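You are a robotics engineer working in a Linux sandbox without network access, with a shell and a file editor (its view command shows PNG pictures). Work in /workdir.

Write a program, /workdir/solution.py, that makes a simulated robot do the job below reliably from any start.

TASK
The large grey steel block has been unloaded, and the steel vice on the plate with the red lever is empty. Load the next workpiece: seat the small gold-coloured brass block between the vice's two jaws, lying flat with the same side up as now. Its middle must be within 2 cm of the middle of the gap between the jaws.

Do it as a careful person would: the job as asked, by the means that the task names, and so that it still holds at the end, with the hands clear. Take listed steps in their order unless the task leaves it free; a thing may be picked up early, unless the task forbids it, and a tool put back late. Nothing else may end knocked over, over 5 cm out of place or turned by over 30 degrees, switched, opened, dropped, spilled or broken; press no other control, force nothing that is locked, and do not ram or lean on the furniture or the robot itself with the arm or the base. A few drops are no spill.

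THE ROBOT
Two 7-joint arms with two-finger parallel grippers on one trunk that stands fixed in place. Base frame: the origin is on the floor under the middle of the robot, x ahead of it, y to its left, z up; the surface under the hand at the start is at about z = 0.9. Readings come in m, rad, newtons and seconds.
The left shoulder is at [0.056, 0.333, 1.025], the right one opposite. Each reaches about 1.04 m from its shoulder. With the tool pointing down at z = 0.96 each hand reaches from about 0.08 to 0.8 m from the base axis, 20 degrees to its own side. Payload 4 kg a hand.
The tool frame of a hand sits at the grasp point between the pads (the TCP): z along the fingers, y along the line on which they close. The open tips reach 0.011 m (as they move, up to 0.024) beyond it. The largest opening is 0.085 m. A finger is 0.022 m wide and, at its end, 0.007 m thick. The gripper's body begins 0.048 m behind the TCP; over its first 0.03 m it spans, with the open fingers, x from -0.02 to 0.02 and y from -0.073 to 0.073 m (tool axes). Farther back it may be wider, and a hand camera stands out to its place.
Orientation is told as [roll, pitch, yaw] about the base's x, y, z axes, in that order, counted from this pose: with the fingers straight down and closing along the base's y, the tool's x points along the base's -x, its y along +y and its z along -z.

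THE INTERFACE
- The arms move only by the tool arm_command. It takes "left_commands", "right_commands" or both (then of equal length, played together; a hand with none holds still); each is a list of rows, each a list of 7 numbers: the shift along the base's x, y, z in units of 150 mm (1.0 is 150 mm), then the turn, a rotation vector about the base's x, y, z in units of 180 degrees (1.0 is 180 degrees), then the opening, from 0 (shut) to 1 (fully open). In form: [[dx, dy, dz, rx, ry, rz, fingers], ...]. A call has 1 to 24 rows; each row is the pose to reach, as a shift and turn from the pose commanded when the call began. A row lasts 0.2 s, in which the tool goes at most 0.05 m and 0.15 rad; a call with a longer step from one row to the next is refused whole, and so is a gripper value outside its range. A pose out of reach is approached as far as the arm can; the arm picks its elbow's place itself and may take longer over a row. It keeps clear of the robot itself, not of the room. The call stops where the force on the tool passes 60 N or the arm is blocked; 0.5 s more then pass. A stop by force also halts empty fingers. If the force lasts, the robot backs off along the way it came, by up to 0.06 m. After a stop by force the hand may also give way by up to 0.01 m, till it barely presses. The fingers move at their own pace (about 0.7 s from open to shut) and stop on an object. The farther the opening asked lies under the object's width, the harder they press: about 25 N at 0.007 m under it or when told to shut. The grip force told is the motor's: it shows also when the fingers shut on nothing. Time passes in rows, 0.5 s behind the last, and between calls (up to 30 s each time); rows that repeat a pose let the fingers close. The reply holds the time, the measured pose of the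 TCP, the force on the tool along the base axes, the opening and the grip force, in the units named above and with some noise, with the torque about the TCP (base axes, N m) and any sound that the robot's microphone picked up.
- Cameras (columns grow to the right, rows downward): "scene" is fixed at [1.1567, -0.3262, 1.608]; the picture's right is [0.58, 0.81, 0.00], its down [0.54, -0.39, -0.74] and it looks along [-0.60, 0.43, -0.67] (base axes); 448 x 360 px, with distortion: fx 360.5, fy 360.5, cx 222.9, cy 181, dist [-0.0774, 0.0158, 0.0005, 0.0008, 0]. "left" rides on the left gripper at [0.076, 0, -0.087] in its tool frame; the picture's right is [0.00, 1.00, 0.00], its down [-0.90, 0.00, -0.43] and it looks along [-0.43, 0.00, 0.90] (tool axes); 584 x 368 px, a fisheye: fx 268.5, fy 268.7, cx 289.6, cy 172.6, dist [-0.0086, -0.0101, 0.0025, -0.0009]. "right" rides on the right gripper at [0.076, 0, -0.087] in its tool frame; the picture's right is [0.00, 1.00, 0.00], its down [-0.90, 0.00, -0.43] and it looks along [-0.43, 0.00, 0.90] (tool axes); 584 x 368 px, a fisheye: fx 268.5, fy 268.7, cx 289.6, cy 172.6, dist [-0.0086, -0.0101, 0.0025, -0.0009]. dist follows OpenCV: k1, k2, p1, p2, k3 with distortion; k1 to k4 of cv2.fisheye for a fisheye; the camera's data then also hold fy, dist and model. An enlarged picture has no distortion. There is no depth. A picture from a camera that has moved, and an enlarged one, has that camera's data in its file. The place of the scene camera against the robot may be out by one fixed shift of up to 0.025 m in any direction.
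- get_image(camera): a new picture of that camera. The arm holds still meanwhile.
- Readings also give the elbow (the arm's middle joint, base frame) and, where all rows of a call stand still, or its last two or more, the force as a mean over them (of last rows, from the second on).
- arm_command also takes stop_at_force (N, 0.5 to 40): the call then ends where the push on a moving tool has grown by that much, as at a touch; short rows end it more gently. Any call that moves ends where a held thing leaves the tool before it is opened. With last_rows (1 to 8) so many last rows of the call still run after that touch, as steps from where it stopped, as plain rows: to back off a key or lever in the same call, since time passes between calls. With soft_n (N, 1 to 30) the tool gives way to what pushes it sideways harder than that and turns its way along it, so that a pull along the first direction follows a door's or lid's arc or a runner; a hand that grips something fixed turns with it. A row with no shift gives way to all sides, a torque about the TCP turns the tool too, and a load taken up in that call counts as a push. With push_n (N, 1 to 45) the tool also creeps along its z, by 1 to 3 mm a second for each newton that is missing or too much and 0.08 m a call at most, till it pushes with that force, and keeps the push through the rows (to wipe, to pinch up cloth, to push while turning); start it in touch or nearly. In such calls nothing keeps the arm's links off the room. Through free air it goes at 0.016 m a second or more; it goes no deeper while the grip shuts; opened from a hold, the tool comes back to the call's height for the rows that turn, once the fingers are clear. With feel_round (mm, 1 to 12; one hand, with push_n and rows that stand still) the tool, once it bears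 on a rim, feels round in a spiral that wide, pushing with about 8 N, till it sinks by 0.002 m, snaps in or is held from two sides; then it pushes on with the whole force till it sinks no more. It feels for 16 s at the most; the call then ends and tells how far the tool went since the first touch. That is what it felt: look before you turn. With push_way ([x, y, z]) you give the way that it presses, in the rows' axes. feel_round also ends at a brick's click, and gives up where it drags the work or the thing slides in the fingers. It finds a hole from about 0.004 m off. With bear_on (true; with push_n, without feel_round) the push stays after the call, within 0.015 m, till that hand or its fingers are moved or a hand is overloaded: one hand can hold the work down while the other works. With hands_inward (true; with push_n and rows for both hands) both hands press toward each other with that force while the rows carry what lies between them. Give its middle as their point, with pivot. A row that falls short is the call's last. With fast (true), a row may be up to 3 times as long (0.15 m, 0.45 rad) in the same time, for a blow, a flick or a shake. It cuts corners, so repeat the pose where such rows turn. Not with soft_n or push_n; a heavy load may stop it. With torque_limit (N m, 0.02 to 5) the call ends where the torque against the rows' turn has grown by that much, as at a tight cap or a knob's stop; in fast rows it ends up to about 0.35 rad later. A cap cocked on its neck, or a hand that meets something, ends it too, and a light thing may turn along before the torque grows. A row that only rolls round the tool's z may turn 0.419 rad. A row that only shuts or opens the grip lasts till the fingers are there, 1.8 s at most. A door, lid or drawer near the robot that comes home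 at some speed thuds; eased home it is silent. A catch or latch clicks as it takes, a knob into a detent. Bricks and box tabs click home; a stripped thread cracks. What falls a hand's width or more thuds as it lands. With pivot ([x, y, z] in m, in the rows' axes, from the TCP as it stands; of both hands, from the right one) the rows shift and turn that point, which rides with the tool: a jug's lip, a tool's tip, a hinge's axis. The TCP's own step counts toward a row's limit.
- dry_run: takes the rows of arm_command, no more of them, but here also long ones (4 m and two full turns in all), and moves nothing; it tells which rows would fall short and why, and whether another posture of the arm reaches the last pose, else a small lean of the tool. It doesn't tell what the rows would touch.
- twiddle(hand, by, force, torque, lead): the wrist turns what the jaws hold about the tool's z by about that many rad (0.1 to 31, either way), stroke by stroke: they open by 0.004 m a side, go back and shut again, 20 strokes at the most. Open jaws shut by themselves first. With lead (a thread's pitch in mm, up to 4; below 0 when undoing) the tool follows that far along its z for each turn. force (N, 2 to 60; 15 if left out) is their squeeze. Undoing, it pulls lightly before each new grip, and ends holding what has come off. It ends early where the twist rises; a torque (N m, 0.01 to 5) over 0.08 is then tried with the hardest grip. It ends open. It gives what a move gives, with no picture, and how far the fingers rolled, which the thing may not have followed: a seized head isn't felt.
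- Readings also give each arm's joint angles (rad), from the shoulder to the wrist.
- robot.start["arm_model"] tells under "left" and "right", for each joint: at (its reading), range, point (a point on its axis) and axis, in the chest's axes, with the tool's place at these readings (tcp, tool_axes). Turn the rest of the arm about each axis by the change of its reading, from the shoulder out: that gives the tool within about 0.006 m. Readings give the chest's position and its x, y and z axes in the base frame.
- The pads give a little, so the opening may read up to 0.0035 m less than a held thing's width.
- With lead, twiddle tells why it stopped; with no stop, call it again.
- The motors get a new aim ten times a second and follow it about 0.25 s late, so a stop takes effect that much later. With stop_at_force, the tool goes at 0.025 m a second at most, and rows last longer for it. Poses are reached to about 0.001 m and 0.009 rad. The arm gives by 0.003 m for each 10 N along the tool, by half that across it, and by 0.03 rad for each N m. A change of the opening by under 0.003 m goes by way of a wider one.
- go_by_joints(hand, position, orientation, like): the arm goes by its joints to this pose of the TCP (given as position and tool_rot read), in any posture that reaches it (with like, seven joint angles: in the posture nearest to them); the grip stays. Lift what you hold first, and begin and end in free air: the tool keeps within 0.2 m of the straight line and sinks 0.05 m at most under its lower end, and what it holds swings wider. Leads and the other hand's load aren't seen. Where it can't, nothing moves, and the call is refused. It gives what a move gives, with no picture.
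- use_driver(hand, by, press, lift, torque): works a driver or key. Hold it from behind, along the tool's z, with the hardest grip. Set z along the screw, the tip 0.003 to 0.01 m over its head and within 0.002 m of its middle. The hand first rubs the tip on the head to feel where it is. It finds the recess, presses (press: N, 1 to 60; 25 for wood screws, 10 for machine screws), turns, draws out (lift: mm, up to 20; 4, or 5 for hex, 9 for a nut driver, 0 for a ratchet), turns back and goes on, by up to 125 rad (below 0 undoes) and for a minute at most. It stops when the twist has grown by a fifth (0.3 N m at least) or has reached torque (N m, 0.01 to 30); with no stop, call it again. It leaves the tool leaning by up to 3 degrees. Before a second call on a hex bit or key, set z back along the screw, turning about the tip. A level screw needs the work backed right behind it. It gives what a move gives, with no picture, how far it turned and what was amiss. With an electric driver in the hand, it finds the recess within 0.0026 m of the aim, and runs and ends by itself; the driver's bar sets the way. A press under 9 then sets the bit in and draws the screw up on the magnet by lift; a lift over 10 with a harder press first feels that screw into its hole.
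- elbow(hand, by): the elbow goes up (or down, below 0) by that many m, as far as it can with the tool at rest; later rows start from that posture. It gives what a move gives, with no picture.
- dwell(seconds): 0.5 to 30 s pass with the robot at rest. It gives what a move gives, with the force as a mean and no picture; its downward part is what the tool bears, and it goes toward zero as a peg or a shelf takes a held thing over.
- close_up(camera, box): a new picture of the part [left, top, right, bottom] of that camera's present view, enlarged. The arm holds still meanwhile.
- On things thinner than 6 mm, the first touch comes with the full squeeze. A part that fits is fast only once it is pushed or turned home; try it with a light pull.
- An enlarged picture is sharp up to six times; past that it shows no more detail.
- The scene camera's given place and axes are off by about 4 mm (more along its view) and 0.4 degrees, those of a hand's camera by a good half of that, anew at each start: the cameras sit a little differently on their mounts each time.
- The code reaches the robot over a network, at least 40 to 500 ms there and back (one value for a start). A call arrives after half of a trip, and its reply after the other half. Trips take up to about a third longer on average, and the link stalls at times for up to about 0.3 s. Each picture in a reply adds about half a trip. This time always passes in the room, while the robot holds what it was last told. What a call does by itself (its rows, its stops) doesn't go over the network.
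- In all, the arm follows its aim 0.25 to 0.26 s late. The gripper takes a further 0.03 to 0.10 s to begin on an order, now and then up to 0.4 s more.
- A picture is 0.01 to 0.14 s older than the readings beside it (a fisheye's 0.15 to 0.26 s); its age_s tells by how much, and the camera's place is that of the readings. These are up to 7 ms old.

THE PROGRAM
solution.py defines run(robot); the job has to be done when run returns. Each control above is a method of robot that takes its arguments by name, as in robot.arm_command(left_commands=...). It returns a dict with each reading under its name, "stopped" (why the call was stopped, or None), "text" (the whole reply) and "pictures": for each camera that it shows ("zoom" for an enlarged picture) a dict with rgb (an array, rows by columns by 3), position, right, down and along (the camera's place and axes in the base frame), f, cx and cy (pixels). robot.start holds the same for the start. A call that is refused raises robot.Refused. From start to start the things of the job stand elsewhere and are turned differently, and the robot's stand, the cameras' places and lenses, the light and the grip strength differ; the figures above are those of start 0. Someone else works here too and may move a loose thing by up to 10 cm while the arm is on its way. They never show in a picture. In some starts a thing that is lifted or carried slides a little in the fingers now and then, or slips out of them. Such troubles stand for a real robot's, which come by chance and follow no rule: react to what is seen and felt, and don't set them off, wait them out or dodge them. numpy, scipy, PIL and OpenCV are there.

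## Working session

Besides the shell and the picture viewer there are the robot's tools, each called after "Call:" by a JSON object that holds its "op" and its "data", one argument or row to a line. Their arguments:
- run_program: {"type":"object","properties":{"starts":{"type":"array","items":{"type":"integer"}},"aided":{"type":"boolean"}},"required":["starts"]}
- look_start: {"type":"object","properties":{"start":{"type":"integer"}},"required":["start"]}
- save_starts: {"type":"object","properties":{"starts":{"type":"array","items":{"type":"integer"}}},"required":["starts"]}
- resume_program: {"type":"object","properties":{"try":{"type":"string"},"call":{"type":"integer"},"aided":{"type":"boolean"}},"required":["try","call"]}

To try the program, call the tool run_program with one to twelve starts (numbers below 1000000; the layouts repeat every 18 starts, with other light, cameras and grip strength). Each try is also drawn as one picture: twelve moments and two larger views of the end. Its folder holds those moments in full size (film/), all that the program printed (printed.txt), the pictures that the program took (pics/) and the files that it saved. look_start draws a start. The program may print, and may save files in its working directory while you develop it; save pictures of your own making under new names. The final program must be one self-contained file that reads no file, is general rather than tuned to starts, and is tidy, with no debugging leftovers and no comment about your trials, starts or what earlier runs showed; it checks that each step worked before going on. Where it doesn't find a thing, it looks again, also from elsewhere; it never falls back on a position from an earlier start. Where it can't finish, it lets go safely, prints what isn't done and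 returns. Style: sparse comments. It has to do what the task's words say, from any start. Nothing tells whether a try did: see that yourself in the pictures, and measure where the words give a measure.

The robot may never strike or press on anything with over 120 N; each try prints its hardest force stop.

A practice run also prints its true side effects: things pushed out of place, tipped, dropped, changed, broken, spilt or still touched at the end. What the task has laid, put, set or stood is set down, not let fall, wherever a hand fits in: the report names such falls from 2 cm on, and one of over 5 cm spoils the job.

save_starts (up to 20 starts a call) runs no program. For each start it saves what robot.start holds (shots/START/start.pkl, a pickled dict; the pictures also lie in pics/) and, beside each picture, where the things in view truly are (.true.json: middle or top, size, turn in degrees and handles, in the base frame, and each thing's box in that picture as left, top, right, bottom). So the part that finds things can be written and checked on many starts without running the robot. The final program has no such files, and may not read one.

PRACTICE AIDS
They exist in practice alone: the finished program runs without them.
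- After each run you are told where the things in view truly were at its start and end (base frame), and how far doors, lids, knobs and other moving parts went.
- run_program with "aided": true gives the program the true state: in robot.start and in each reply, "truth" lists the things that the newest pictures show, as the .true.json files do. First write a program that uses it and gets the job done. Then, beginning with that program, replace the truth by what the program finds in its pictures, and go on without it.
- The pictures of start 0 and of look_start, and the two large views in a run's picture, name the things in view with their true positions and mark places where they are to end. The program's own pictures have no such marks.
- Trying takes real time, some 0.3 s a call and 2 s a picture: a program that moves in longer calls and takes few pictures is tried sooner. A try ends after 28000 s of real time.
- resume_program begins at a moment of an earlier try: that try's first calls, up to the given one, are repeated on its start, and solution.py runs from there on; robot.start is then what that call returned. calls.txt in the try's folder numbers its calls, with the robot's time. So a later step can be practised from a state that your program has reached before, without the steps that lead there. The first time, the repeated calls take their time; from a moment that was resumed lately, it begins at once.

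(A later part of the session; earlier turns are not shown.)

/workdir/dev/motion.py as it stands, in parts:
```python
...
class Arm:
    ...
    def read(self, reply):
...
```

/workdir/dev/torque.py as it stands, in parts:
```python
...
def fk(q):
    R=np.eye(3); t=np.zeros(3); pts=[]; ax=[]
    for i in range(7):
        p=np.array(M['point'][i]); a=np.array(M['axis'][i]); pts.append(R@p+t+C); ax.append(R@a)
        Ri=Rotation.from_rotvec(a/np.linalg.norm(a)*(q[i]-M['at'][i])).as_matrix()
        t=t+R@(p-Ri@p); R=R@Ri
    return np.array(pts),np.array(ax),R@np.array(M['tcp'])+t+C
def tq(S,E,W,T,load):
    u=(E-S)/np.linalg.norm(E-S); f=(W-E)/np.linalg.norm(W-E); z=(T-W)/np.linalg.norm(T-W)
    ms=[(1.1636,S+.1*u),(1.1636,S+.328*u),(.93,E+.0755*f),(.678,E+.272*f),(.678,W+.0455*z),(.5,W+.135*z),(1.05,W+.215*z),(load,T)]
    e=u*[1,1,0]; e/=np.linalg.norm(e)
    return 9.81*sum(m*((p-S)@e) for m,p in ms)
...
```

Call:
{"op": "resume_program", "data": {
  "try": "007_start0",
  "call": 39,
  "aided": true
}}

```text
start 0: the program ran to its end; ended at 122 s after 25 calls; force stops 0; side effects: billet is still touched; blank is still touched; picture: runs/009_start0/film.png
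truly, at the start (base frame, m): brass blank middle [0.365, 0.137, 0.915], turned -39.0 degrees; vice jaws top [0.95, 0.05, 1.012], turned -109.0 degrees; large grey steel block middle [0.38, 0.35, 0.983], turned -90.0 degrees; red T-handle vice wrench middle [0.599, -0.053, 0.912], turned -85.0 degrees; swarf curl middle [0.57, -0.172, 0.909], turned -99.0 degrees; blue shop rag middle [0.622, 0.418, 0.901]; swarf tin middle [0.59, -0.172, 0.925], turned -90.0 degrees
truly, at the end (base frame, m): brass blank middle [0.796, -0.102, 1.028], turned -32.0 degrees; vice jaws top [0.95, 0.05, 1.012], turned -109.0 degrees; red plate lock lever middle [0.881, -0.076, 0.923], turned to -0.0 degrees (shut 0.0, open 60.0); front vice jaw middle [0.91, 0.064, 0.996], slid to 0.0004 (shut -0.012, open 0.022); aluminium blank middle [0.76, -0.292, 0.92], turned -86.0 degrees; brass vice spindle middle [0.947, 0.051, 0.969], turned to -65.0 degrees (shut -3960.0, open 2160.0); swarf curl middle [0.61, -0.175, 0.909], turned -81.0 degrees; steel centring vice middle [0.95, 0.05, 0.945], turned -109.0 degrees; swarf curl middle [0.597, -0.172, 0.909], turned -87.0 degrees; swarf tin middle [0.59, -0.172, 0.925], turned -90.0 degrees; back vice jaw middle [0.99, 0.036, 0.996], slid to 0.0004 (shut -0.012, open 0.022); red T-handle vice wrench middle [0.599, -0.053, 0.912], turned -85.0 degrees; swarf curl middle [0.57, -0.172, 0.909], turned -99.0 degrees; aluminium blank middle [0.75, -0.412, 0.92], turned -96.0 degrees; paint brush middle [0.58, -0.362, 0.908], turned -82.0 degrees; steel blank middle [0.76, -0.532, 0.915], turned -82.0 degrees
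truly, parts that move: red plate lock lever turns from 0 (shut) to 60 (open) degrees: 0 at the start, 0 to 0 on the way, -0 at the end; front vice jaw slides from -12 (shut) to 22 (open) mm: 0.4 at the start, 0.4 to 0.4 on the way, 0.4 at the end; brass vice spindle turns from -3960 (shut) to 2160 (open) degrees: -65 at the start, -65 to -65 on the way, -65 at the end; back vice jaw slides from -12 (shut) to 22 (open) mm: 0.4 at the start, 0.4 to 0.4 on the way, 0.4 at the end
elbow 62 0.2 [ 0.428  0.796 -0.218  1.218  1.147  0.119 -1.025] [0.3355, 0.2109, 1.3224] None
R 0.9 err [-0.0008  0.0001 -0.001 ] q [0.365, 0.92, -0.415, 1.014, 1.056, 0.257, -0.787] ez 1.2829 78.2 
R 0.908 err [-0.0003  0.0005 -0.0009] q [0.356, 0.949, -0.461, 0.963, 1.038, 0.293, -0.731] ez 1.2699 80.3 
R 0.916 err [0.0011 0.0004 0.0005] q [0.36, 0.974, -0.475, 0.916, 1.033, 0.309, -0.7] ez 1.2666 81.7 
R 0.924 err [-0.0006 -0.0009 -0.0165] q [0.361, 1.016, -0.501, 0.876, 1.021, 0.325, -0.67] ez 1.2485 83.1 
elbow 62 -0.1 [ 0.054  1.086 -1.253  1.194  1.922  0.693 -1.087] [0.43, 0.3189, 1.2301] None
R 0.9 err [ 0.0004 -0.0007 -0.0007] q [0.141, 1.164, -1.232, 0.993, 1.826, 0.665, -0.92] ez 1.1981 90.9 
R 0.908 err [0.0026 0.0071 0.0043] q [0.15, 1.164, -1.225, 0.96, 1.812, 0.66, -0.888] ez 1.1955 92.3 
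R 0.916 err [-0.0023  0.0131  0.0032] q [0.152, 1.166, -1.22, 0.955, 1.808, 0.663, -0.888] ez 1.1986 93.4 STOP
elbow 72 -0.06 [ 0.009  1.162 -1.262  1.353  2.423  0.703 -1.492] [0.4442, 0.3379, 1.1955] stopped (left hand): the arm was blocked (upper arm on something outside); the commanded pose is now the measured one
R 0.9 err [-0.0349  0.0207  0.004 ] q [0.01, 1.162, -1.253, 1.349, 2.414, 0.696, -1.489] ez 1.1994 98.6 STOP
elbow 72 0.3 [ 0.431  0.826 -0.194  1.408  2.883  0.346 -2.717] [0.3413, 0.2037, 1.3105] None
R 0.9 err [ 0.     -0.0005  0.0009] q [0.393, 0.908, -0.311, 1.18, 2.587, 0.234, -2.384] ez 1.2836 107.6 
R 0.908 err [-0.     -0.0001 -0.0007] q [0.384, 0.932, -0.328, 1.148, 2.602, 0.223, -2.379] ez 1.2784 109.0 
R 0.916 err [ 0.      0.0003 -0.0011] q [0.431, 0.937, -0.246, 1.101, 2.532, 0.178, -2.36] ez 1.2743 110.3 
R 0.924 err [ 0.001  -0.0006 -0.0069] q [0.433, 0.965, -0.239, 1.052, 2.519, 0.143, -2.351] ez 1.2656 112.5 
R 0.932 err [-0.0035  0.0022 -0.0957] q [0.44, 1.075, -0.23, 1.023, 2.464, 0.133, -2.292] ez 1.2251 114.4 STOP
elbow 80 -0.12 [ 0.003  1.164 -1.194  1.415  2.77   0.73  -1.826] [0.4428, 0.3389, 1.1975] stopped (left hand): the arm was blocked (upper arm on something outside); the commanded pose is now the measured one
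R 0.9 err [-0.0379  0.0292  0.0013] q [-0.01, 1.169, -1.14, 1.466, 2.836, 0.744, -1.862] ez 1.1919 121.5 STOP
```

```bash
cd /workdir; cat > dev/tqlog.py <<'EOF'
import sys,re
__name__='x'
exec(open('/workdir/dev/torque.py').read())
for l in open(sys.argv[1]):
    m=re.search(r'q (\[[^\]]*\])',l)
    if l.startswith('R') and m:
        p,a,T=fk(eval(m.group(1))); print(l.split(' q ')[0], l.split(' ez')[1].strip(), 'tq %.2f'%tq(p[1],p[3],p[5],T,.765))
    else: print(l.rstrip()[:200])
EOF
python3 dev/tqlog.py runs/009_start0/printed.txt
```

```text
elbow 62 0.2 [ 0.428  0.796 -0.218  1.218  1.147  0.119 -1.025] [0.3355, 0.2109, 1.3224] None
R 0.9 err [-0.0008  0.0001 -0.001 ] 1.2829 78.2 tq 34.06
R 0.908 err [-0.0003  0.0005 -0.0009] 1.2699 80.3 tq 34.46
R 0.916 err [0.0011 0.0004 0.0005] 1.2666 81.7 tq 34.92
R 0.924 err [-0.0006 -0.0009 -0.0165] 1.2485 83.1 tq 35.41
elbow 62 -0.1 [ 0.054  1.086 -1.253  1.194  1.922  0.693 -1.087] [0.43, 0.3189, 1.2301] None
R 0.9 err [ 0.0004 -0.0007 -0.0007] 1.1981 90.9 tq 33.22
R 0.908 err [0.0026 0.0071 0.0043] 1.1955 92.3 tq 33.57
R 0.916 err [-0.0023  0.0131  0.0032] 1.1986 93.4 STOP tq 33.66
elbow 72 -0.06 [ 0.009  1.162 -1.262  1.353  2.423  0.703 -1.492] [0.4442, 0.3379, 1.1955] stopped (left hand): the arm was blocked (upper arm on something outside); the commanded pose is now the meas
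R 0.9 err [-0.0349  0.0207  0.004 ] 1.1994 98.6 STOP tq 29.85
elbow 72 0.3 [ 0.431  0.826 -0.194  1.408  2.883  0.346 -2.717] [0.3413, 0.2037, 1.3105] None
R 0.9 err [ 0.     -0.0005  0.0009] 1.2836 107.6 tq 33.76
R 0.908 err [-0.     -0.0001 -0.0007] 1.2784 109.0 tq 34.12
R 0.916 err [ 0.      0.0003 -0.0011] 1.2743 110.3 tq 34.63
R 0.924 err [ 0.001  -0.0006 -0.0069] 1.2656 112.5 tq 35.13
R 0.932 err [-0.0035  0.0022 -0.0957] 1.2251 114.4 STOP tq 35.93
elbow 80 -0.12 [ 0.003  1.164 -1.194  1.415  2.77   0.73  -1.826] [0.4428, 0.3389, 1.1975] stopped (left hand): the arm was blocked (upper arm on something outside); the commanded pose is now the meas
R 0.9 err [-0.0379  0.0292  0.0013] 1.1919 121.5 STOP tq 29.30
```

```bash
cd /workdir; ls; ls dev runs; cat dev/motion.py
```

```text
dev
pics
runs
shots
solution.py
start0
dev:
aided.py
base.py
cam.py
mont.py
motion.py
plantest.py
torque.py
tqlog.py

runs:
002_start13
002_start16
002_start3
002_start7
003_start13
004_start13
004_start7
005_start16
006_start0
006_start1
007_start0
007_start1
008_start0
009_start0
import itertools
from collections import namedtuple

import cv2
import numpy as np
from scipy.optimize import least_squares
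from scipy.spatial.transform import Rotation

BENCH = 0.9
UP = np.array([0.0, 0.0, 1.0])
BRASS = np.array([0.060, 0.050, 0.030])
STEEL = np.array([0.178, 0.065, 0.166])
SEAT_HEIGHT = 0.112

Box = namedtuple('Box', 'x y yaw length width top')


def wrap(angle):
    return (angle + np.pi) % (2 * np.pi) - np.pi


def heading(angle):
    angle = np.asarray(angle, float)
    return np.stack([np.cos(angle), np.sin(angle), np.zeros_like(angle)], -1)


def tool_axes(azimuth, tilt):
    ahead, tilt = heading(azimuth), np.asarray(tilt, float)[..., None]
    z = np.sin(tilt) * ahead - np.cos(tilt) * UP
    x = np.cos(tilt) * ahead + np.sin(tilt) * UP
    return np.stack([x, np.cross(z, x), z], -1)


def raised(pose, by):
    return pose + [0, 0, by, 0, 0]


def line(start, end, turn=(0.0, 1.0), count=12):
    share = np.linspace(0, 1, count)[:, None]
    turned = np.clip((share - turn[0]) / (turn[1] - turn[0]), 0, 1)
    return start + (end - start) * np.hstack([share] * 3 + [turned] * 2)


def ramp(value, good, bad):
    return np.maximum(0.0, (value - good) / (bad - good)) ** 2


class Arm:
    def __init__(self, robot, side):
        self.robot, self.side = robot, side
        self.sign = 1 if side == 'left' else -1
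        model = robot.start['arm_model'][side]
        shoulder, elbow, wrist = np.array(model['point'])[[1, 3, 5]]
        self.shoulder = shoulder + robot.start['chest position']
        self.upper, self.fore, self.hand = np.linalg.norm(
            [elbow - shoulder, wrist - elbow, model['tcp'] - wrist], axis=1)
        self.opening = 1.0
        self.read(robot.start)

    def read(self, reply):
        side = self.side
        self.reply = reply
        self.position = np.array(reply[side + '_position'])
        self.axes = Rotation.from_euler('xyz', reply[side + '_tool_rot']).as_matrix() * [-1, 1, -1]
        self.joints = np.array(reply[side + '_joint angles'])
        self.width = reply[side + '_grip_width']
        self.force = np.array(reply[side + '_contact_force'])
        azimuth = np.arctan2(-self.axes[0, 1], self.axes[1, 1]) + np.pi
        azimuth = self.unwound(self.position, azimuth)
        self.pose = np.array([*self.position, azimuth, np.arctan2(self.axes[2, 0], -self.axes[2, 2])])
        return reply['stopped'] is None

    def bearing(self, point):
        away = np.asarray(point)[..., :2] - self.shoulder[:2]
        return np.arctan2(away[..., 1], away[..., 0])

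    def unwound(self, point, azimuth):
        return self.bearing(point) + wrap(azimuth - self.bearing(point))

    def row(self, position, axes):
        turn = Rotation.from_matrix(axes @ self.axes.T).as_rotvec()
        return [*((position - self.position) / 0.15), *(turn / np.pi), self.opening]

    def command(self, rows, **options):
        ok = self.read(self.robot.arm_command(**{self.side + '_commands': rows}, **options))
        log('   cmd', len(rows), np.round(self.pose, 4), 'q', self.joints, 'elbow', self.reply[self.side + '_elbow'], 'F', self.force, 'w', self.width, self.reply['stopped'])
        for l in self.reply['text'].split('\n'):
            if 'leant' in l or 'short' in l or 'heard' in l or 'sound' in l: log('   TEXT', l)
        return ok

    def follow(self, path, step=0.035, **options):
        path = np.vstack([self.pose, path])
        moves = np.diff(path, axis=0)
        effort = np.maximum(np.linalg.norm(moves[:, :3], axis=1), 0.3 * np.linalg.norm(moves[:, 3:], axis=1))
        along = np.concatenate([[0], np.cumsum(effort + 1e-9)])
        calls = int(np.ceil(along[-1] / (18 * step)))
        for call in range(calls):
            count = int(np.ceil(along[-1] / calls / step))
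            pace = np.cumsum([1] if count == 1 else [0.3, 0.7] + [1] * (count - 2) + [0.7, 0.3])
            marks = (call + pace / pace[-1]) * along[-1] / calls
            poses = np.column_stack([np.interp(marks, along, column) for column in path.T])
            rows = [self.row(pose[:3], tool_axes(*pose[3:])) for pose in poses]
            if not self.command(rows + rows[-1:] * 2, **options):
                return False
        return True

    def shift(self, by):
        count = int(np.ceil(np.linalg.norm(by) / 0.035 + 1e-9))
        return self.command([[*(np.array(by) * (k + 1) / count / 0.15), 0, 0, 0, self.opening] for k in range(count)])

    def settle(self, pose, within=0.001):
        for _ in range(5):
            if np.linalg.norm(pose[:3] - self.position) < within and np.abs(pose[3:] - self.pose[3:]).max() < 0.012:
                break
            if not self.follow([pose], step=0.015):
                return False
        return True

    def swing_to(self, pose):
        axes = tool_axes(*pose[3:])
        like = [float(-self.sign * self.bearing(pose)), 0.4, 0.0, 1.3, 0.0, 1.0, 0.0]
        angles = Rotation.from_matrix(axes * [-1, 1, -1]).as_euler('xyz')
        ok = self.read(self.robot.go_by_joints(
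            hand=self.side, position=pose[:3].tolist(), orientation=angles.tolist(), like=like))
        log('   swing', np.round(self.pose, 4), 'q', self.joints, self.reply['stopped'])
        return ok

    def park(self):
        place = np.array([0.28, 0.54 * self.sign, 1.24])
        azimuth = self.pose[3] + self.bearing(place) - self.bearing(self.position)
        return self.follow([raised(self.pose, max(0.0, 1.2 - self.pose[2])), [*place, azimuth, 0.0]])

    def grip(self, gap):
        self.opening = min(1.0, gap / 0.085)
        return self.command([[0, 0, 0, 0, 0, 0, self.opening]])

    def look(self):
        return self.robot.get_image(camera=self.side)['pictures'][self.side]


class Planner:
    def __init__(self, arm):
        self.arm = arm
        self.boxes = [Box(0, 0, 0, 0.1, 0.1, 2.0), Box(0.15, -0.48 * arm.sign, 0, 0.45, 0.36, 2.0)]
        self.vice = []
        self.clutter = None

    def balls(self, poses, gap):
        arm, half = self.arm, gap / 2
        hand = np.array([
            [0, half + 0.004, 0.003, 0.012], [0, -half - 0.004, 0.003, 0.012],
            [0, half + 0.012, -0.03, 0.016], [0, -half - 0.012, -0.03, 0.016],
            [0, half / 2 + 0.033, -0.063, 0.021], [0, -half / 2 - 0.033, -0.063, 0.021],
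            [0, 0, -0.075, 0.028], [0, 0, -0.115, 0.042], [0.08, 0, -0.105, 0.035], [0.05, 0, -0.165, 0.045],
            [0, 0, -0.16, 0.048], [0, 0, -0.21, 0.05], [0, 0, -0.26, 0.055]])
        axes = tool_axes(poses[:, 3], poses[:, 4])
        wrist = poses[:, :3] - arm.hand * axes[:, :, 2]
        span = wrist - arm.shoulder
        reach = np.linalg.norm(span, axis=1, keepdims=True)
        out = span / reach
        side = UP - out * out[:, 2:]
        along = np.minimum((arm.upper ** 2 - arm.fore ** 2 + reach ** 2) / (2 * reach), arm.upper)
        elbow = arm.shoulder + along * out + np.sqrt(arm.upper ** 2 - along ** 2) * side / np.linalg.norm(
            side, axis=1, keepdims=True)
        share = np.linspace(0, 1, 7)[:, None]
        centres = np.concatenate([
            poses[:, None, :3] + np.einsum('nij,kj->nki', axes, hand[:, :3]),
            wrist[:, None] + share * (elbow - wrist)[:, None],
            arm.shoulder + (0.3 + 0.7 * share) * (elbow - arm.shoulder)[:, None]], 1)
        radii = np.concatenate([hand[:, 3], [0.06] * 7, [0.07] * 7])
        bend = np.arccos(np.clip(np.sum((wrist - elbow) * axes[:, :, 2], 1) / arm.fore, -1, 1))
        return centres, radii, reach[:, 0], bend, arm.bearing(wrist)

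    def cost(self, poses, gap=0.085, loaded=False, at_vice=False):
        poses = np.atleast_2d(poses)
        centres, radii, reach, bend, bearing = self.balls(poses, gap)
        if loaded:
            centres = np.concatenate([centres, poses[:, None, :3] + 0.015 * UP], 1)
            radii = np.append(radii, 0.04)
        room = np.full(centres.shape[:2], 1.0)
        for box in self.boxes + ([] if at_vice else self.vice):
            away = centres - [box.x, box.y, box.top]
            out = np.stack([np.abs(away @ heading(box.yaw)) - box.length / 2,
                            np.abs(away @ heading(box.yaw + np.pi / 2)) - box.width / 2, away[..., 2]], -1)
            room = np.minimum(room, np.linalg.norm(np.maximum(out, 0), axis=-1) - radii)
        room[:, 13:27] -= 0.012
        swing = np.abs(poses[:, 3] - bearing)
        cost = (ramp(room.min(1), 0.045, 0.008) + ramp(reach, 0.68, 0.722) + ramp(reach, 0.38, 0.29)
                + ramp(bend, 1.7, 2.0) + ramp(swing, 1.7, 2.7) + ramp(swing * np.sin(poses[:, 4]), 0.2, 1.3))
        if self.clutter is not None:
            low = np.sqrt(np.maximum(0, radii ** 2 - np.maximum(0, centres[..., 2] - BENCH - 0.045) ** 2))
            free = np.where(low > 0, self.clutter(centres) - low, 1.0).min(1)
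            cost += 0.6 * np.minimum(1.5, ramp(free, 0.025, 0.0))
        return cost

    def route(self, start, end, gap=0.085, loaded=False, lifts=(0.0, 0.04, 0.08, 0.12, 0.16, 0.2)):
        best = (np.inf, None)
        for lift, turn in itertools.product(lifts, ((0, 1), (0.4, 1), (0, 0.6))):
            first, last = start.copy(), end.copy()
            height = min(start[2], end[2]) + lift
            first[2], last[2] = max(start[2], height), max(end[2], height)
            path = np.vstack([line(start, first, count=4), line(first, last, turn, 21), line(last, end, count=4)])
            cost = self.cost(path, gap, loaded).max() + (4 if loaded else 0.5) * lift + 0.02 * (turn != (0, 1))
            if cost < best[0]:
                best = (cost, path)
        return best

    def grasp(self, x, y, azimuth, tilt, floor=BENCH):
        height = 0.021 * np.cos(tilt) + 0.011 * np.sin(tilt) + 0.003
        point = np.array([x, y, floor + height]) - 0.004 * np.sin(tilt) * heading(azimuth)
        return np.array([*point, self.arm.unwound(point, azimuth), tilt])

    def grasp_cost(self, grasps, width):
        grasps = np.atleast_2d(grasps)
        return np.maximum(self.cost(grasps, width + SPARE), self.cost(raised(grasps, HOVER), width + SPARE))

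    def loading_tilt(self, seat, azimuth):
        tilts = np.radians(np.arange(48, 70, 1.0))
        costs = [self.cost([self.grasp(*seat[:2], azimuth, tilt, seat[2] + lift) for lift in (0, CLEAR)],
                           at_vice=True).max() + 0.02 * np.degrees(tilt - tilts[0]) for tilt in tilts]
        return tilts[np.argmin(costs)]

    def loading_grasp(self, block, tilt, gate):
        grasps = [self.grasp(block[0], block[1], block[2] + turn, tilt) for turn in (0, np.pi)]
        costs = self.grasp_cost(grasps, BRASS[1])
        grasp = grasps[np.argmin(costs)]
        path = line(raised(grasp, CARRY), gate)
        return max(costs.min(), self.cost(path, BRASS[1], True).max()), grasp

    def transfer(self, block, seat, azimuth, tilt, gate):
        spots = []
        for back, aside, turn in itertools.product(
                np.arange(0.17, 0.36, 0.03), np.arange(-0.16, 0.09, 0.04), (-0.25, 0, 0.25, 0.5)):
            spot = seat - back * heading(azimuth) + aside * self.arm.sign * heading(azimuth + np.pi / 2)
            spot[2] = azimuth + turn * self.arm.sign
            spots.append((min(self.loading_grasp(spot, tilt, gate)[0], 1.5), spot))
        options = []
        for quarter, lean in itertools.product(range(4), np.radians([0, 12, 24, 36, 48])):
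            width = BRASS[1 - quarter % 2]
            pick = self.grasp(block[0], block[1], block[2] + quarter * np.pi / 2, lean)
            first = self.grasp_cost(pick, width)[0]
            for half in (0, np.pi):
                puts = [self.grasp(x, y, yaw + half + quarter * np.pi / 2, lean) for _, (x, y, yaw) in spots]
                for (later, _), put, second in zip(spots, puts, self.grasp_cost(puts, width)):
                    extra = 0.03 * abs(put[3] - pick[3]) + 0.1 * abs(lean - 0.4)
                    options.append((first + second + later + extra, first, second, later, pick, put, width))
        options.sort(key=lambda option: option[0])
        best = None
        for total, first, second, later, pick, put, width in options[:40]:
            way = self.route(raised(pick, CARRY), raised(put, CARRY), width, True, (0.0, 0.02, 0.045))[0]
            total += max(0.0, way - max(first, second))
            if best is None or total < best[0]:
                best = (total, max(first, second, way), pick, put, width, later)
        return best[1:]


SPARE = 0.024
HOVER = 0.06
CARRY = 0.018
CLEAR = 0.02


def vice_boxes(seat, azimuth):
    parts = [(0.0, 0.0, 0.10, 0.125, 0.003), (0.0, 0.0, 0.18, 0.125, -0.02), (0.013, 0.02, 0.18, 0.21, -0.082),
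             (-0.02, -0.14, 0.08, 0.14, -0.055)]
    return [Box(*(seat + u * heading(azimuth) + w * heading(azimuth + np.pi / 2))[:2], azimuth, length, width, seat[2] + top)
            for u, w, length, width, top in parts]
```

```bash
cd /workdir; cat dev/aided.py; cat dev/torque.py; cat dev/cam.py; cat solution.py | tail -80
```

```text
import pickle
np.set_printoptions(precision=4, suppress=True, linewidth=220)
log = print
REC = []
TR = {}

def keep(tag, reply, cam):
    for t in reply.get('truth', []):
        TR[t['name']] = t
    REC.append((tag, reply['pictures'][cam], dict(TR), [t['name'] for t in reply.get('truth', [])]))
    b = TR['brass blank']
    log('PIC', tag, b['centre'], b['yaw'], b['tilt'], 'seen' if 'brass blank' in REC[-1][3] else 'UNSEEN')
    return reply['pictures'][cam]

def block():
    b = TR['brass blank']
    return np.array([*b['centre'][:2], np.radians(b['yaw'])])

def job(robot):
    for c in ('scene', 'left', 'right'):
        keep('start_' + c, robot.start, c)
    arm, other = Arm(robot, 'left'), Arm(robot, 'right')
    def look(tag):
        return keep(tag, robot.get_image(camera='left'), 'left')
    def zoom(tag, box):
        r = robot.close_up(camera='left', box=box); return keep(tag, r, 'zoom')
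    other.park()
    arm.read(other.reply)
    arm.shift([0, 0, max(0, 1.2 - arm.position[2])])
    arm.swing_to(np.array([0.44, 0.06, 1.22, 0.0, 0.15]))
    look('survey1')
    keep('scene2', robot.get_image(camera='scene'), 'scene')
    arm.follow([[0.63, 0.04, 1.19, 0.0, 0.75]])
    look('survey2')
    P = Planner(arm)
    st = TR['large grey steel block']; P.boxes.append(Box(*st['centre'][:2], np.radians(st['yaw']), .178, .065, 1.066))
    seat = np.array(TR['vice jaws']['top']); az = np.radians(-19); P.vice = vice_boxes(seat, az)
    tilt = P.loading_tilt(seat, az)
    n = heading(az)
    gate = raised(P.grasp(*(seat - 0.16 * n)[:2], az, tilt), CARRY)
    arm.follow([P.grasp(*(seat - 0.10 * n)[:2], az, tilt, seat[2] + 0.06)])
    look('vice_far'); zoom('vice_far_zoom', [170, 40, 410, 280])
    arm.follow([P.grasp(*(seat - 0.04 * n)[:2], az, tilt, seat[2] + 0.028)])
    look('vice_near'); zoom('vice_near_zoom', [150, 70, 430, 350])
    arm.follow([P.grasp(*(seat - 0.16 * n)[:2], az, tilt, seat[2] + 0.04)])
    for attempt in range(6):
        b = block()
        c, g = P.loading_grasp(b, tilt, gate)
        if c < 0.7:
            pick, put, width = g, None, 0.05
        else:
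            c, pick, put, width, later = P.transfer(b, seat, az, tilt, gate)
        log('PLAN', round(c, 2), pick, put, width)
        arm.opening = min(1, (width + SPARE) / 0.085)
        c, path = P.route(arm.pose, raised(pick, HOVER), width + SPARE)
        log('route', round(c, 2), path[:, 2].max())
        if not arm.follow(path): return
        look('hover'); zoom('hover_zoom', [170, 80, 410, 320])
        if np.abs(block() - b).max() > 0.01:
            log('MOVED', block() - b); continue
        arm.follow([raised(pick, 0.03)])
        if not arm.follow([pick], step=0.005, stop_at_force=6): return
        look('around')
        arm.grip(0)
        zoom('gripped', [190, 140, 390, 340])
        if abs(arm.width - width) > 0.005:
            log('MISSED'); arm.grip(width + SPARE); arm.follow([raised(arm.pose, HOVER)]); look('x'); continue
        ok = arm.follow([raised(pick, CARRY)], step=0.015)
        zoom('lifted', [190, 140, 390, 340])
        if put is not None:
            c, path = P.route(raised(pick, CARRY), raised(put, CARRY), width, True, (0.0, 0.02, 0.045))
            ok = ok and arm.follow(path, step=0.025)
            zoom('carried', [190, 140, 390, 340])
            if ok: arm.follow([raised(put, -0.008)], step=0.002, stop_at_force=5)
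            arm.grip(width + SPARE)
            arm.follow([raised(arm.pose, HOVER)])
            look('released')
            continue
        top = P.grasp(*seat[:2], az, tilt, seat[2] + CLEAR)
        up = gate.copy(); up[2] = top[2]
        ok = ok and arm.follow([gate, up, top], step=0.025)
        zoom('over', [190, 140, 390, 340])
        if not ok:
            arm.grip(0.085); arm.follow([raised(arm.pose, HOVER / 2)]); look('lost'); return
        for lift in (0.008, 0.008):
            goal = arm.pose.copy(); goal[:3] += seat + (0.015 + lift) * UP - TR['brass blank']['centre']; goal[3] = az
            arm.settle(goal, 0.0006)
            zoom('above', [190, 140, 390, 340])
        arm.follow([raised(goal, -0.016)], step=0.002, stop_at_force=5)
        zoom('touch', [190, 140, 390, 340])
        arm.grip(0.07)
        zoom('let_go', [190, 140, 390, 340])
        arm.follow([P.grasp(*(seat - 0.04 * n)[:2], az, tilt, seat[2] + 0.03)], step=0.015)
        arm.grip(0.085)
        zoom('check', [150, 70, 430, 350])
        arm.follow([P.grasp(*(seat - 0.2 * n)[:2], az, tilt, seat[2] + 0.08)])
        look('end')
        return

def run(robot):
    try:
        job(robot)
    finally:
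        pickle.dump(REC, open('rec.pkl', 'wb'))
import pickle
exec(open('/workdir/dev/motion.py').read())
np.set_printoptions(precision=3,suppress=True,linewidth=200)
st=pickle.load(open('/workdir/shots/0/start.pkl','rb')); M=st['arm_model']['left']; C=np.array(st['chest position'])
def fk(q):
    R=np.eye(3); t=np.zeros(3); pts=[]; ax=[]
    for i in range(7):
        p=np.array(M['point'][i]); a=np.array(M['axis'][i]); pts.append(R@p+t+C); ax.append(R@a)
        Ri=Rotation.from_rotvec(a/np.linalg.norm(a)*(q[i]-M['at'][i])).as_matrix()
        t=t+R@(p-Ri@p); R=R@Ri
    return np.array(pts),np.array(ax),R@np.array(M['tcp'])+t+C
def tq(S,E,W,T,load):
    u=(E-S)/np.linalg.norm(E-S); f=(W-E)/np.linalg.norm(W-E); z=(T-W)/np.linalg.norm(T-W)
    ms=[(1.1636,S+.1*u),(1.1636,S+.328*u),(.93,E+.0755*f),(.678,E+.272*f),(.678,W+.0455*z),(.5,W+.135*z),(1.05,W+.215*z),(load,T)]
    e=u*[1,1,0]; e/=np.linalg.norm(e)
    return 9.81*sum(m*((p-S)@e) for m,p in ms)
if __name__=='__main__':
  for name,q,l in [('16 ok',[0.661,0.963,0.7,0.96,-1.112,0.4,0.627],.765),('16 first',[0.67,0.967,0.749,0.922,-1.089,0.45,0.571],.765),('0 fail',[0.564,1.087,0.888,0.777,1.822,-0.572,-2.473],.765),('0 fail b',[0.436,1.021,0.433,0.778,2.335,-0.408,-2.632],.765),('13 fail',[0.344,1.216,-0.211,0.171,0.248,0.869,-0.063],.765),('13 empty',[0.471,0.995,0.377,0.661,-0.449,0.569,0.168],0)]:
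    p,a,T=fk(q); print(name,T,round(tq(p[1],p[3],p[5],T,l),2))
  S=np.array([.056,.333,1.025])
  for v in [(0.9,0.05),(0.9,0),(0.9,-.05),(0.95,0.05),(0.95,0)]:
    print(v)
    for tilt in (55,62,70,76,82,90):
        z=tool_axes(np.radians(-19),np.radians(tilt))[:,2]; T=np.array([*v,1.045])-0.004*heading(np.radians(-19)); W=T-.3095*z
        d=np.linalg.norm(W-S); o=(W-S)/d; al=(.4208**2-.3143**2+d*d)/(2*d); r=np.sqrt(max(0,.4208**2-al*al))
        up=UP-o*o[2]; up/=np.linalg.norm(up); rt=np.cross(o,up)
        out=[]
        for sw in (-60,-30,0,20,40,60,75,90):
            E=S+al*o+r*(np.cos(np.radians(sw))*up+np.sin(np.radians(sw))*rt)
            out.append('%.1f(%.2f)'%(tq(S,E,W,T,.765),E[2]))
        print('  ',tilt,*out)
import numpy as np, cv2, json
def load(path):
    p=json.load(open(path[:-4]+'.json'))
    p={k:(np.array(v) if isinstance(v,list) else v) for k,v in p.items()}
    p['rgb']=cv2.imread(path)[:,:,::-1].copy()
    return p
def project(pic, X):
    d = np.asarray(X, float) - pic['position']
    x, y, z = d @ pic['right'], d @ pic['down'], d @ pic['along']
    k = pic.get('dist')
    if pic.get('model') == 'fisheye':
        r = np.hypot(x, y) + 1e-12
        t = np.arctan2(r, z)
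        s = t * (1 + k[0] * t**2 + k[1] * t**4 + k[2] * t**6 + k[3] * t**8) / r
        x, y = x * s, y * s
    else:
        x, y = x / z, y / z
        if k is not None:
            r2 = x * x + y * y
            s = 1 + k[0] * r2 + k[1] * r2**2 + k[4] * r2**3
            x, y = (x * s + 2 * k[2] * x * y + k[3] * (r2 + 2 * x * x), y * s + k[2] * (r2 + 2 * y * y) + 2 * k[3] * x * y)
    return np.stack([pic['cx'] + pic['f'] * x, pic['cy'] + pic.get('fy', pic['f']) * y], -1)
def grid(path,out,box,scale=3,gamma=0.6):
    im=cv2.imread(path); l,t,r,b=box
    im=((im/255.)**gamma*255).astype(np.uint8)
    im=cv2.resize(im[t:b,l:r],None,fx=scale,fy=scale,interpolation=cv2.INTER_CUBIC)
    for x in range((l+19)//20*20,r,20):
        X=int((x-l+.5)*scale); cv2.line(im,(X,0),(X,8),(0,255,0)); cv2.putText(im,str(x),(X-12,20),0,0.4,(0,255,0))
        for y in range((t+19)//20*20,b,20): cv2.circle(im,(X,int((y-t+.5)*scale)),1,(0,255,0),-1)
    for y in range((t+19)//20*20,b,20):
        Y=int((y-t+.5)*scale); cv2.line(im,(0,Y),(8,Y),(0,255,0)); cv2.putText(im,str(y),(10,Y+4),0,0.4,(0,255,0))
    cv2.imwrite(out,im)
            path = np.vstack([line(start, first, count=4), line(first, last, turn, 21), line(last, end, count=4)])
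            cost = self.cost(path, gap, loaded).max() + (4 if loaded else 0.5) * lift + 0.02 * (turn != (0, 1))
            if cost < best[0]:
                best = (cost, path)
        return best

    def grasp(self, x, y, azimuth, tilt, floor=BENCH):
        height = 0.021 * np.cos(tilt) + 0.011 * np.sin(tilt) + 0.003
        point = np.array([x, y, floor + height]) - 0.004 * np.sin(tilt) * heading(azimuth)
        return np.array([*point, self.arm.unwound(point, azimuth), tilt])

    def grasp_cost(self, grasps, width):
        grasps = np.atleast_2d(grasps)
        return np.maximum(self.cost(grasps, width + SPARE), self.cost(raised(grasps, HOVER), width + SPARE))

    def loading_tilt(self, seat, azimuth):
        tilts = np.radians(np.arange(48, 70, 1.0))
        costs = [self.cost([self.grasp(*seat[:2], azimuth, tilt, seat[2] + lift) for lift in (0, CLEAR)],
                           at_vice=True).max() + 0.02 * np.degrees(tilt - tilts[0]) for tilt in tilts]
        return tilts[np.argmin(costs)]

    def loading_grasp(self, block, tilt, gate):
        grasps = [self.grasp(block[0], block[1], block[2] + turn, tilt) for turn in (0, np.pi)]
        costs = self.grasp_cost(grasps, BRASS[1])
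        grasp = grasps[np.argmin(costs)]
        path = line(raised(grasp, CARRY), gate)
        return max(costs.min(), self.cost(path, BRASS[1], True).max()), grasp

    def transfer(self, block, seat, azimuth, tilt, gate):
        spots = []
        for back, aside, turn in itertools.product(
                np.arange(0.17, 0.36, 0.03), np.arange(-0.16, 0.09, 0.04), (-0.25, 0, 0.25, 0.5)):
            spot = seat - back * heading(azimuth) + aside * self.arm.sign * heading(azimuth + np.pi / 2)
            spot[2] = azimuth + turn * self.arm.sign
            spots.append((min(self.loading_grasp(spot, tilt, gate)[0], 1.5), spot))
        options = []
        for quarter, lean in itertools.product(range(4), np.radians([0, 12, 24, 36, 48])):
            width = BRASS[1 - quarter % 2]
            pick = self.grasp(block[0], block[1], block[2] + quarter * np.pi / 2, lean)
            first = self.grasp_cost(pick, width)[0]
            for half in (0, np.pi):
                puts = [self.grasp(x, y, yaw + half + quarter * np.pi / 2, lean) for _, (x, y, yaw) in spots]
                for (later, _), put, second in zip(spots, puts, self.grasp_cost(puts, width)):
                    extra = 0.03 * abs(put[3] - pick[3]) + 0.1 * abs(lean - 0.4)
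                    options.append((first + second + later + extra, first, second, later, pick, put, width))
        options.sort(key=lambda option: option[0])
        best = None
        for total, first, second, later, pick, put, width in options[:40]:
            way = self.route(raised(pick, CARRY), raised(put, CARRY), width, True, (0.0, 0.02, 0.045))[0]
            total += max(0.0, way - max(first, second))
            if best is None or total < best[0]:
                best = (total, max(first, second, way), pick, put, width, later)
        return best[1:]


SPARE = 0.024
HOVER = 0.06
CARRY = 0.018
CLEAR = 0.02


def vice_boxes(seat, azimuth):
    parts = [(0.0, 0.0, 0.10, 0.125, 0.003), (0.0, 0.0, 0.18, 0.125, -0.02), (0.013, 0.02, 0.18, 0.21, -0.082),
             (-0.02, -0.14, 0.08, 0.14, -0.055)]
    return [Box(*(seat + u * heading(azimuth) + w * heading(azimuth + np.pi / 2))[:2], azimuth, length, width, seat[2] + top)
            for u, w, length, width, top in parts]
np.set_printoptions(precision=4, suppress=True, linewidth=220)
log = lambda *a: None
def run(robot):
    arm = Arm(robot, 'left'); arm.opening = 0.0
    az=np.radians(-31); n=heading(az)
    def at(r,tilt,z=1.045): return np.array([*(arm.shoulder+r*n)[:2], z, az, np.radians(tilt)])
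    arm.follow([raised(arm.pose,0.1)], step=0.025)
    for tilt, by in [(62,0.2),(62,-0.1),(72,-0.06),(72,0.3),(80,-0.12)]:
        arm.follow([at(0.86,tilt)], step=0.025)
        r = robot.elbow(hand='left', by=by); arm.read(r); print('elbow', tilt, by, arm.joints, r['left_elbow'], r['stopped'])
        for rad in np.arange(0.90,0.975,0.008):
            g=at(rad,tilt); ok=arm.follow([g], step=0.015)
            print('R', round(rad,3), 'err', (arm.position-g[:3]).round(4), 'q', arm.joints.tolist(), 'ez', arm.reply['left_elbow'][2], arm.reply['t'], '' if ok else 'STOP')
            if not ok or arm.position[2]<g[2]-0.008: break
```

View /workdir/start0/pics/000_scene.png

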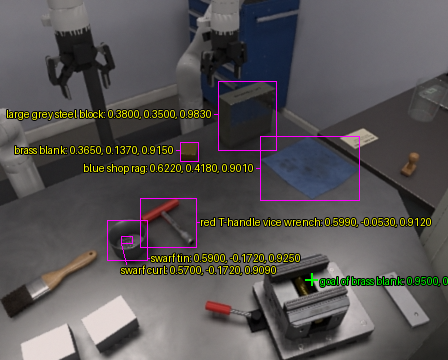

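```bash
cd /workdir; cat runs/009_start0/printed.txt | head -80; cat runs/007_start0/calls.txt | cut -c1-200 | head -70; ls runs/007_start0 runs/007_start0/pics | head -80
```

```text
elbow 62 0.2 [ 0.428  0.796 -0.218  1.218  1.147  0.119 -1.025] [0.3355, 0.2109, 1.3224] None
R 0.9 err [-0.0008  0.0001 -0.001 ] q [0.365, 0.92, -0.415, 1.014, 1.056, 0.257, -0.787] ez 1.2829 78.2 
R 0.908 err [-0.0003  0.0005 -0.0009] q [0.356, 0.949, -0.461, 0.963, 1.038, 0.293, -0.731] ez 1.2699 80.3 
R 0.916 err [0.0011 0.0004 0.0005] q [0.36, 0.974, -0.475, 0.916, 1.033, 0.309, -0.7] ez 1.2666 81.7 
R 0.924 err [-0.0006 -0.0009 -0.0165] q [0.361, 1.016, -0.501, 0.876, 1.021, 0.325, -0.67] ez 1.2485 83.1 
elbow 62 -0.1 [ 0.054  1.086 -1.253  1.194  1.922  0.693 -1.087] [0.43, 0.3189, 1.2301] None
R 0.9 err [ 0.0004 -0.0007 -0.0007] q [0.141, 1.164, -1.232, 0.993, 1.826, 0.665, -0.92] ez 1.1981 90.9 
R 0.908 err [0.0026 0.0071 0.0043] q [0.15, 1.164, -1.225, 0.96, 1.812, 0.66, -0.888] ez 1.1955 92.3 
R 0.916 err [-0.0023  0.0131  0.0032] q [0.152, 1.166, -1.22, 0.955, 1.808, 0.663, -0.888] ez 1.1986 93.4 STOP
elbow 72 -0.06 [ 0.009  1.162 -1.262  1.353  2.423  0.703 -1.492] [0.4442, 0.3379, 1.1955] stopped (left hand): the arm was blocked (upper arm on something outside); the commanded pose is now the measured one
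R 0.9 err [-0.0349  0.0207  0.004 ] q [0.01, 1.162, -1.253, 1.349, 2.414, 0.696, -1.489] ez 1.1994 98.6 STOP
elbow 72 0.3 [ 0.431  0.826 -0.194  1.408  2.883  0.346 -2.717] [0.3413, 0.2037, 1.3105] None
R 0.9 err [ 0.     -0.0005  0.0009] q [0.393, 0.908, -0.311, 1.18, 2.587, 0.234, -2.384] ez 1.2836 107.6 
R 0.908 err [-0.     -0.0001 -0.0007] q [0.384, 0.932, -0.328, 1.148, 2.602, 0.223, -2.379] ez 1.2784 109.0 
R 0.916 err [ 0.      0.0003 -0.0011] q [0.431, 0.937, -0.246, 1.101, 2.532, 0.178, -2.36] ez 1.2743 110.3 
R 0.924 err [ 0.001  -0.0006 -0.0069] q [0.433, 0.965, -0.239, 1.052, 2.519, 0.143, -2.351] ez 1.2656 112.5 
R 0.932 err [-0.0035  0.0022 -0.0957] q [0.44, 1.075, -0.23, 1.023, 2.464, 0.133, -2.292] ez 1.2251 114.4 STOP
elbow 80 -0.12 [ 0.003  1.164 -1.194  1.415  2.77   0.73  -1.826] [0.4428, 0.3389, 1.1975] stopped (left hand): the arm was blocked (upper arm on something outside); the commanded pose is now the measured one
R 0.9 err [-0.0379  0.0292  0.0013] q [-0.01, 1.169, -1.14, 1.466, 2.836, 0.744, -1.862] ez 1.1919 121.5 STOP
1 4.1 s arm_command
2 5.3 s arm_command
3 14.7 s go_by_joints
4 15.0 s get_image
5 15.4 s get_image
6 18.4 s arm_command
7 18.6 s get_image
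8 22.0 s arm_command
9 22.2 s get_image
10 22.7 s close_up
11 24.8 s arm_command
12 25.1 s get_image
13 25.5 s close_up
14 28.0 s arm_command
15 32.9 s arm_command
16 33.2 s get_image
17 33.6 s close_up
18 35.1 s arm_command
19 38.1 s arm_command
20 38.4 s get_image
21 40.4 s arm_command
22 40.7 s close_up
23 42.8 s arm_command
24 43.1 s close_up
25 47.0 s arm_command
26 47.3 s close_up
27 50.9 s arm_command
28 52.2 s arm_command
29 54.2 s arm_command
30 54.5 s get_image
31 58.9 s arm_command
32 59.2 s get_image
33 59.6 s close_up
34 61.1 s arm_command
35 63.9 s arm_command
36 64.2 s get_image
37 66.2 s arm_command
38 66.5 s close_up
39 68.7 s arm_command
40 69.0 s close_up
41 72.7 s arm_command
42 76.3 s arm_command
43 76.6 s close_up
44 78.7 s arm_command
45 79.0 s close_up
46 80.5 s arm_command
47 81.9 s arm_command
48 83.3 s arm_command
49 84.7 s arm_command
50 86.1 s arm_command
51 86.4 s close_up
52 88.7 s arm_command
53 89.0 s close_up
54 90.5 s arm_command
55 90.8 s close_up
56 93.1 s arm_command
57 94.3 s arm_command
58 94.7 s close_up
59 97.4 s arm_command
60 97.6 s get_image
runs/007_start0:
calls.txt
film
film.png
pics
printed.txt
rec.pkl
solution.py

runs/007_start0/pics:
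000_left.json
000_left.png
000_right.json
000_right.png
000_scene.json
000_scene.png
006_left.json
006_left.png
007_scene.json
007_scene.png
009_left.json
009_left.png
012_left.json
012_left.png
013_zoom.json
013_zoom.png
015_left.json
015_left.png
016_zoom.json
016_zoom.png
020_left.json
020_left.png
021_zoom.json
021_zoom.png
025_left.json
025_left.png
028_zoom.json
028_zoom.png
030_zoom.json
030_zoom.png
033_zoom.json
033_zoom.png
038_left.json
038_left.png
041_left.json
041_left.png
042_zoom.json
042_zoom.png
045_left.json
045_left.png
048_zoom.json
048_zoom.png
050_zoom.json
050_zoom.png
054_zoom.json
054_zoom.png
057_zoom.json
057_zoom.png
064_zoom.json
064_zoom.png
066_zoom.json
066_zoom.png
069_zoom.json
069_zoom.png
072_zoom.json
072_zoom.png
075_left.json
075_left.png
```

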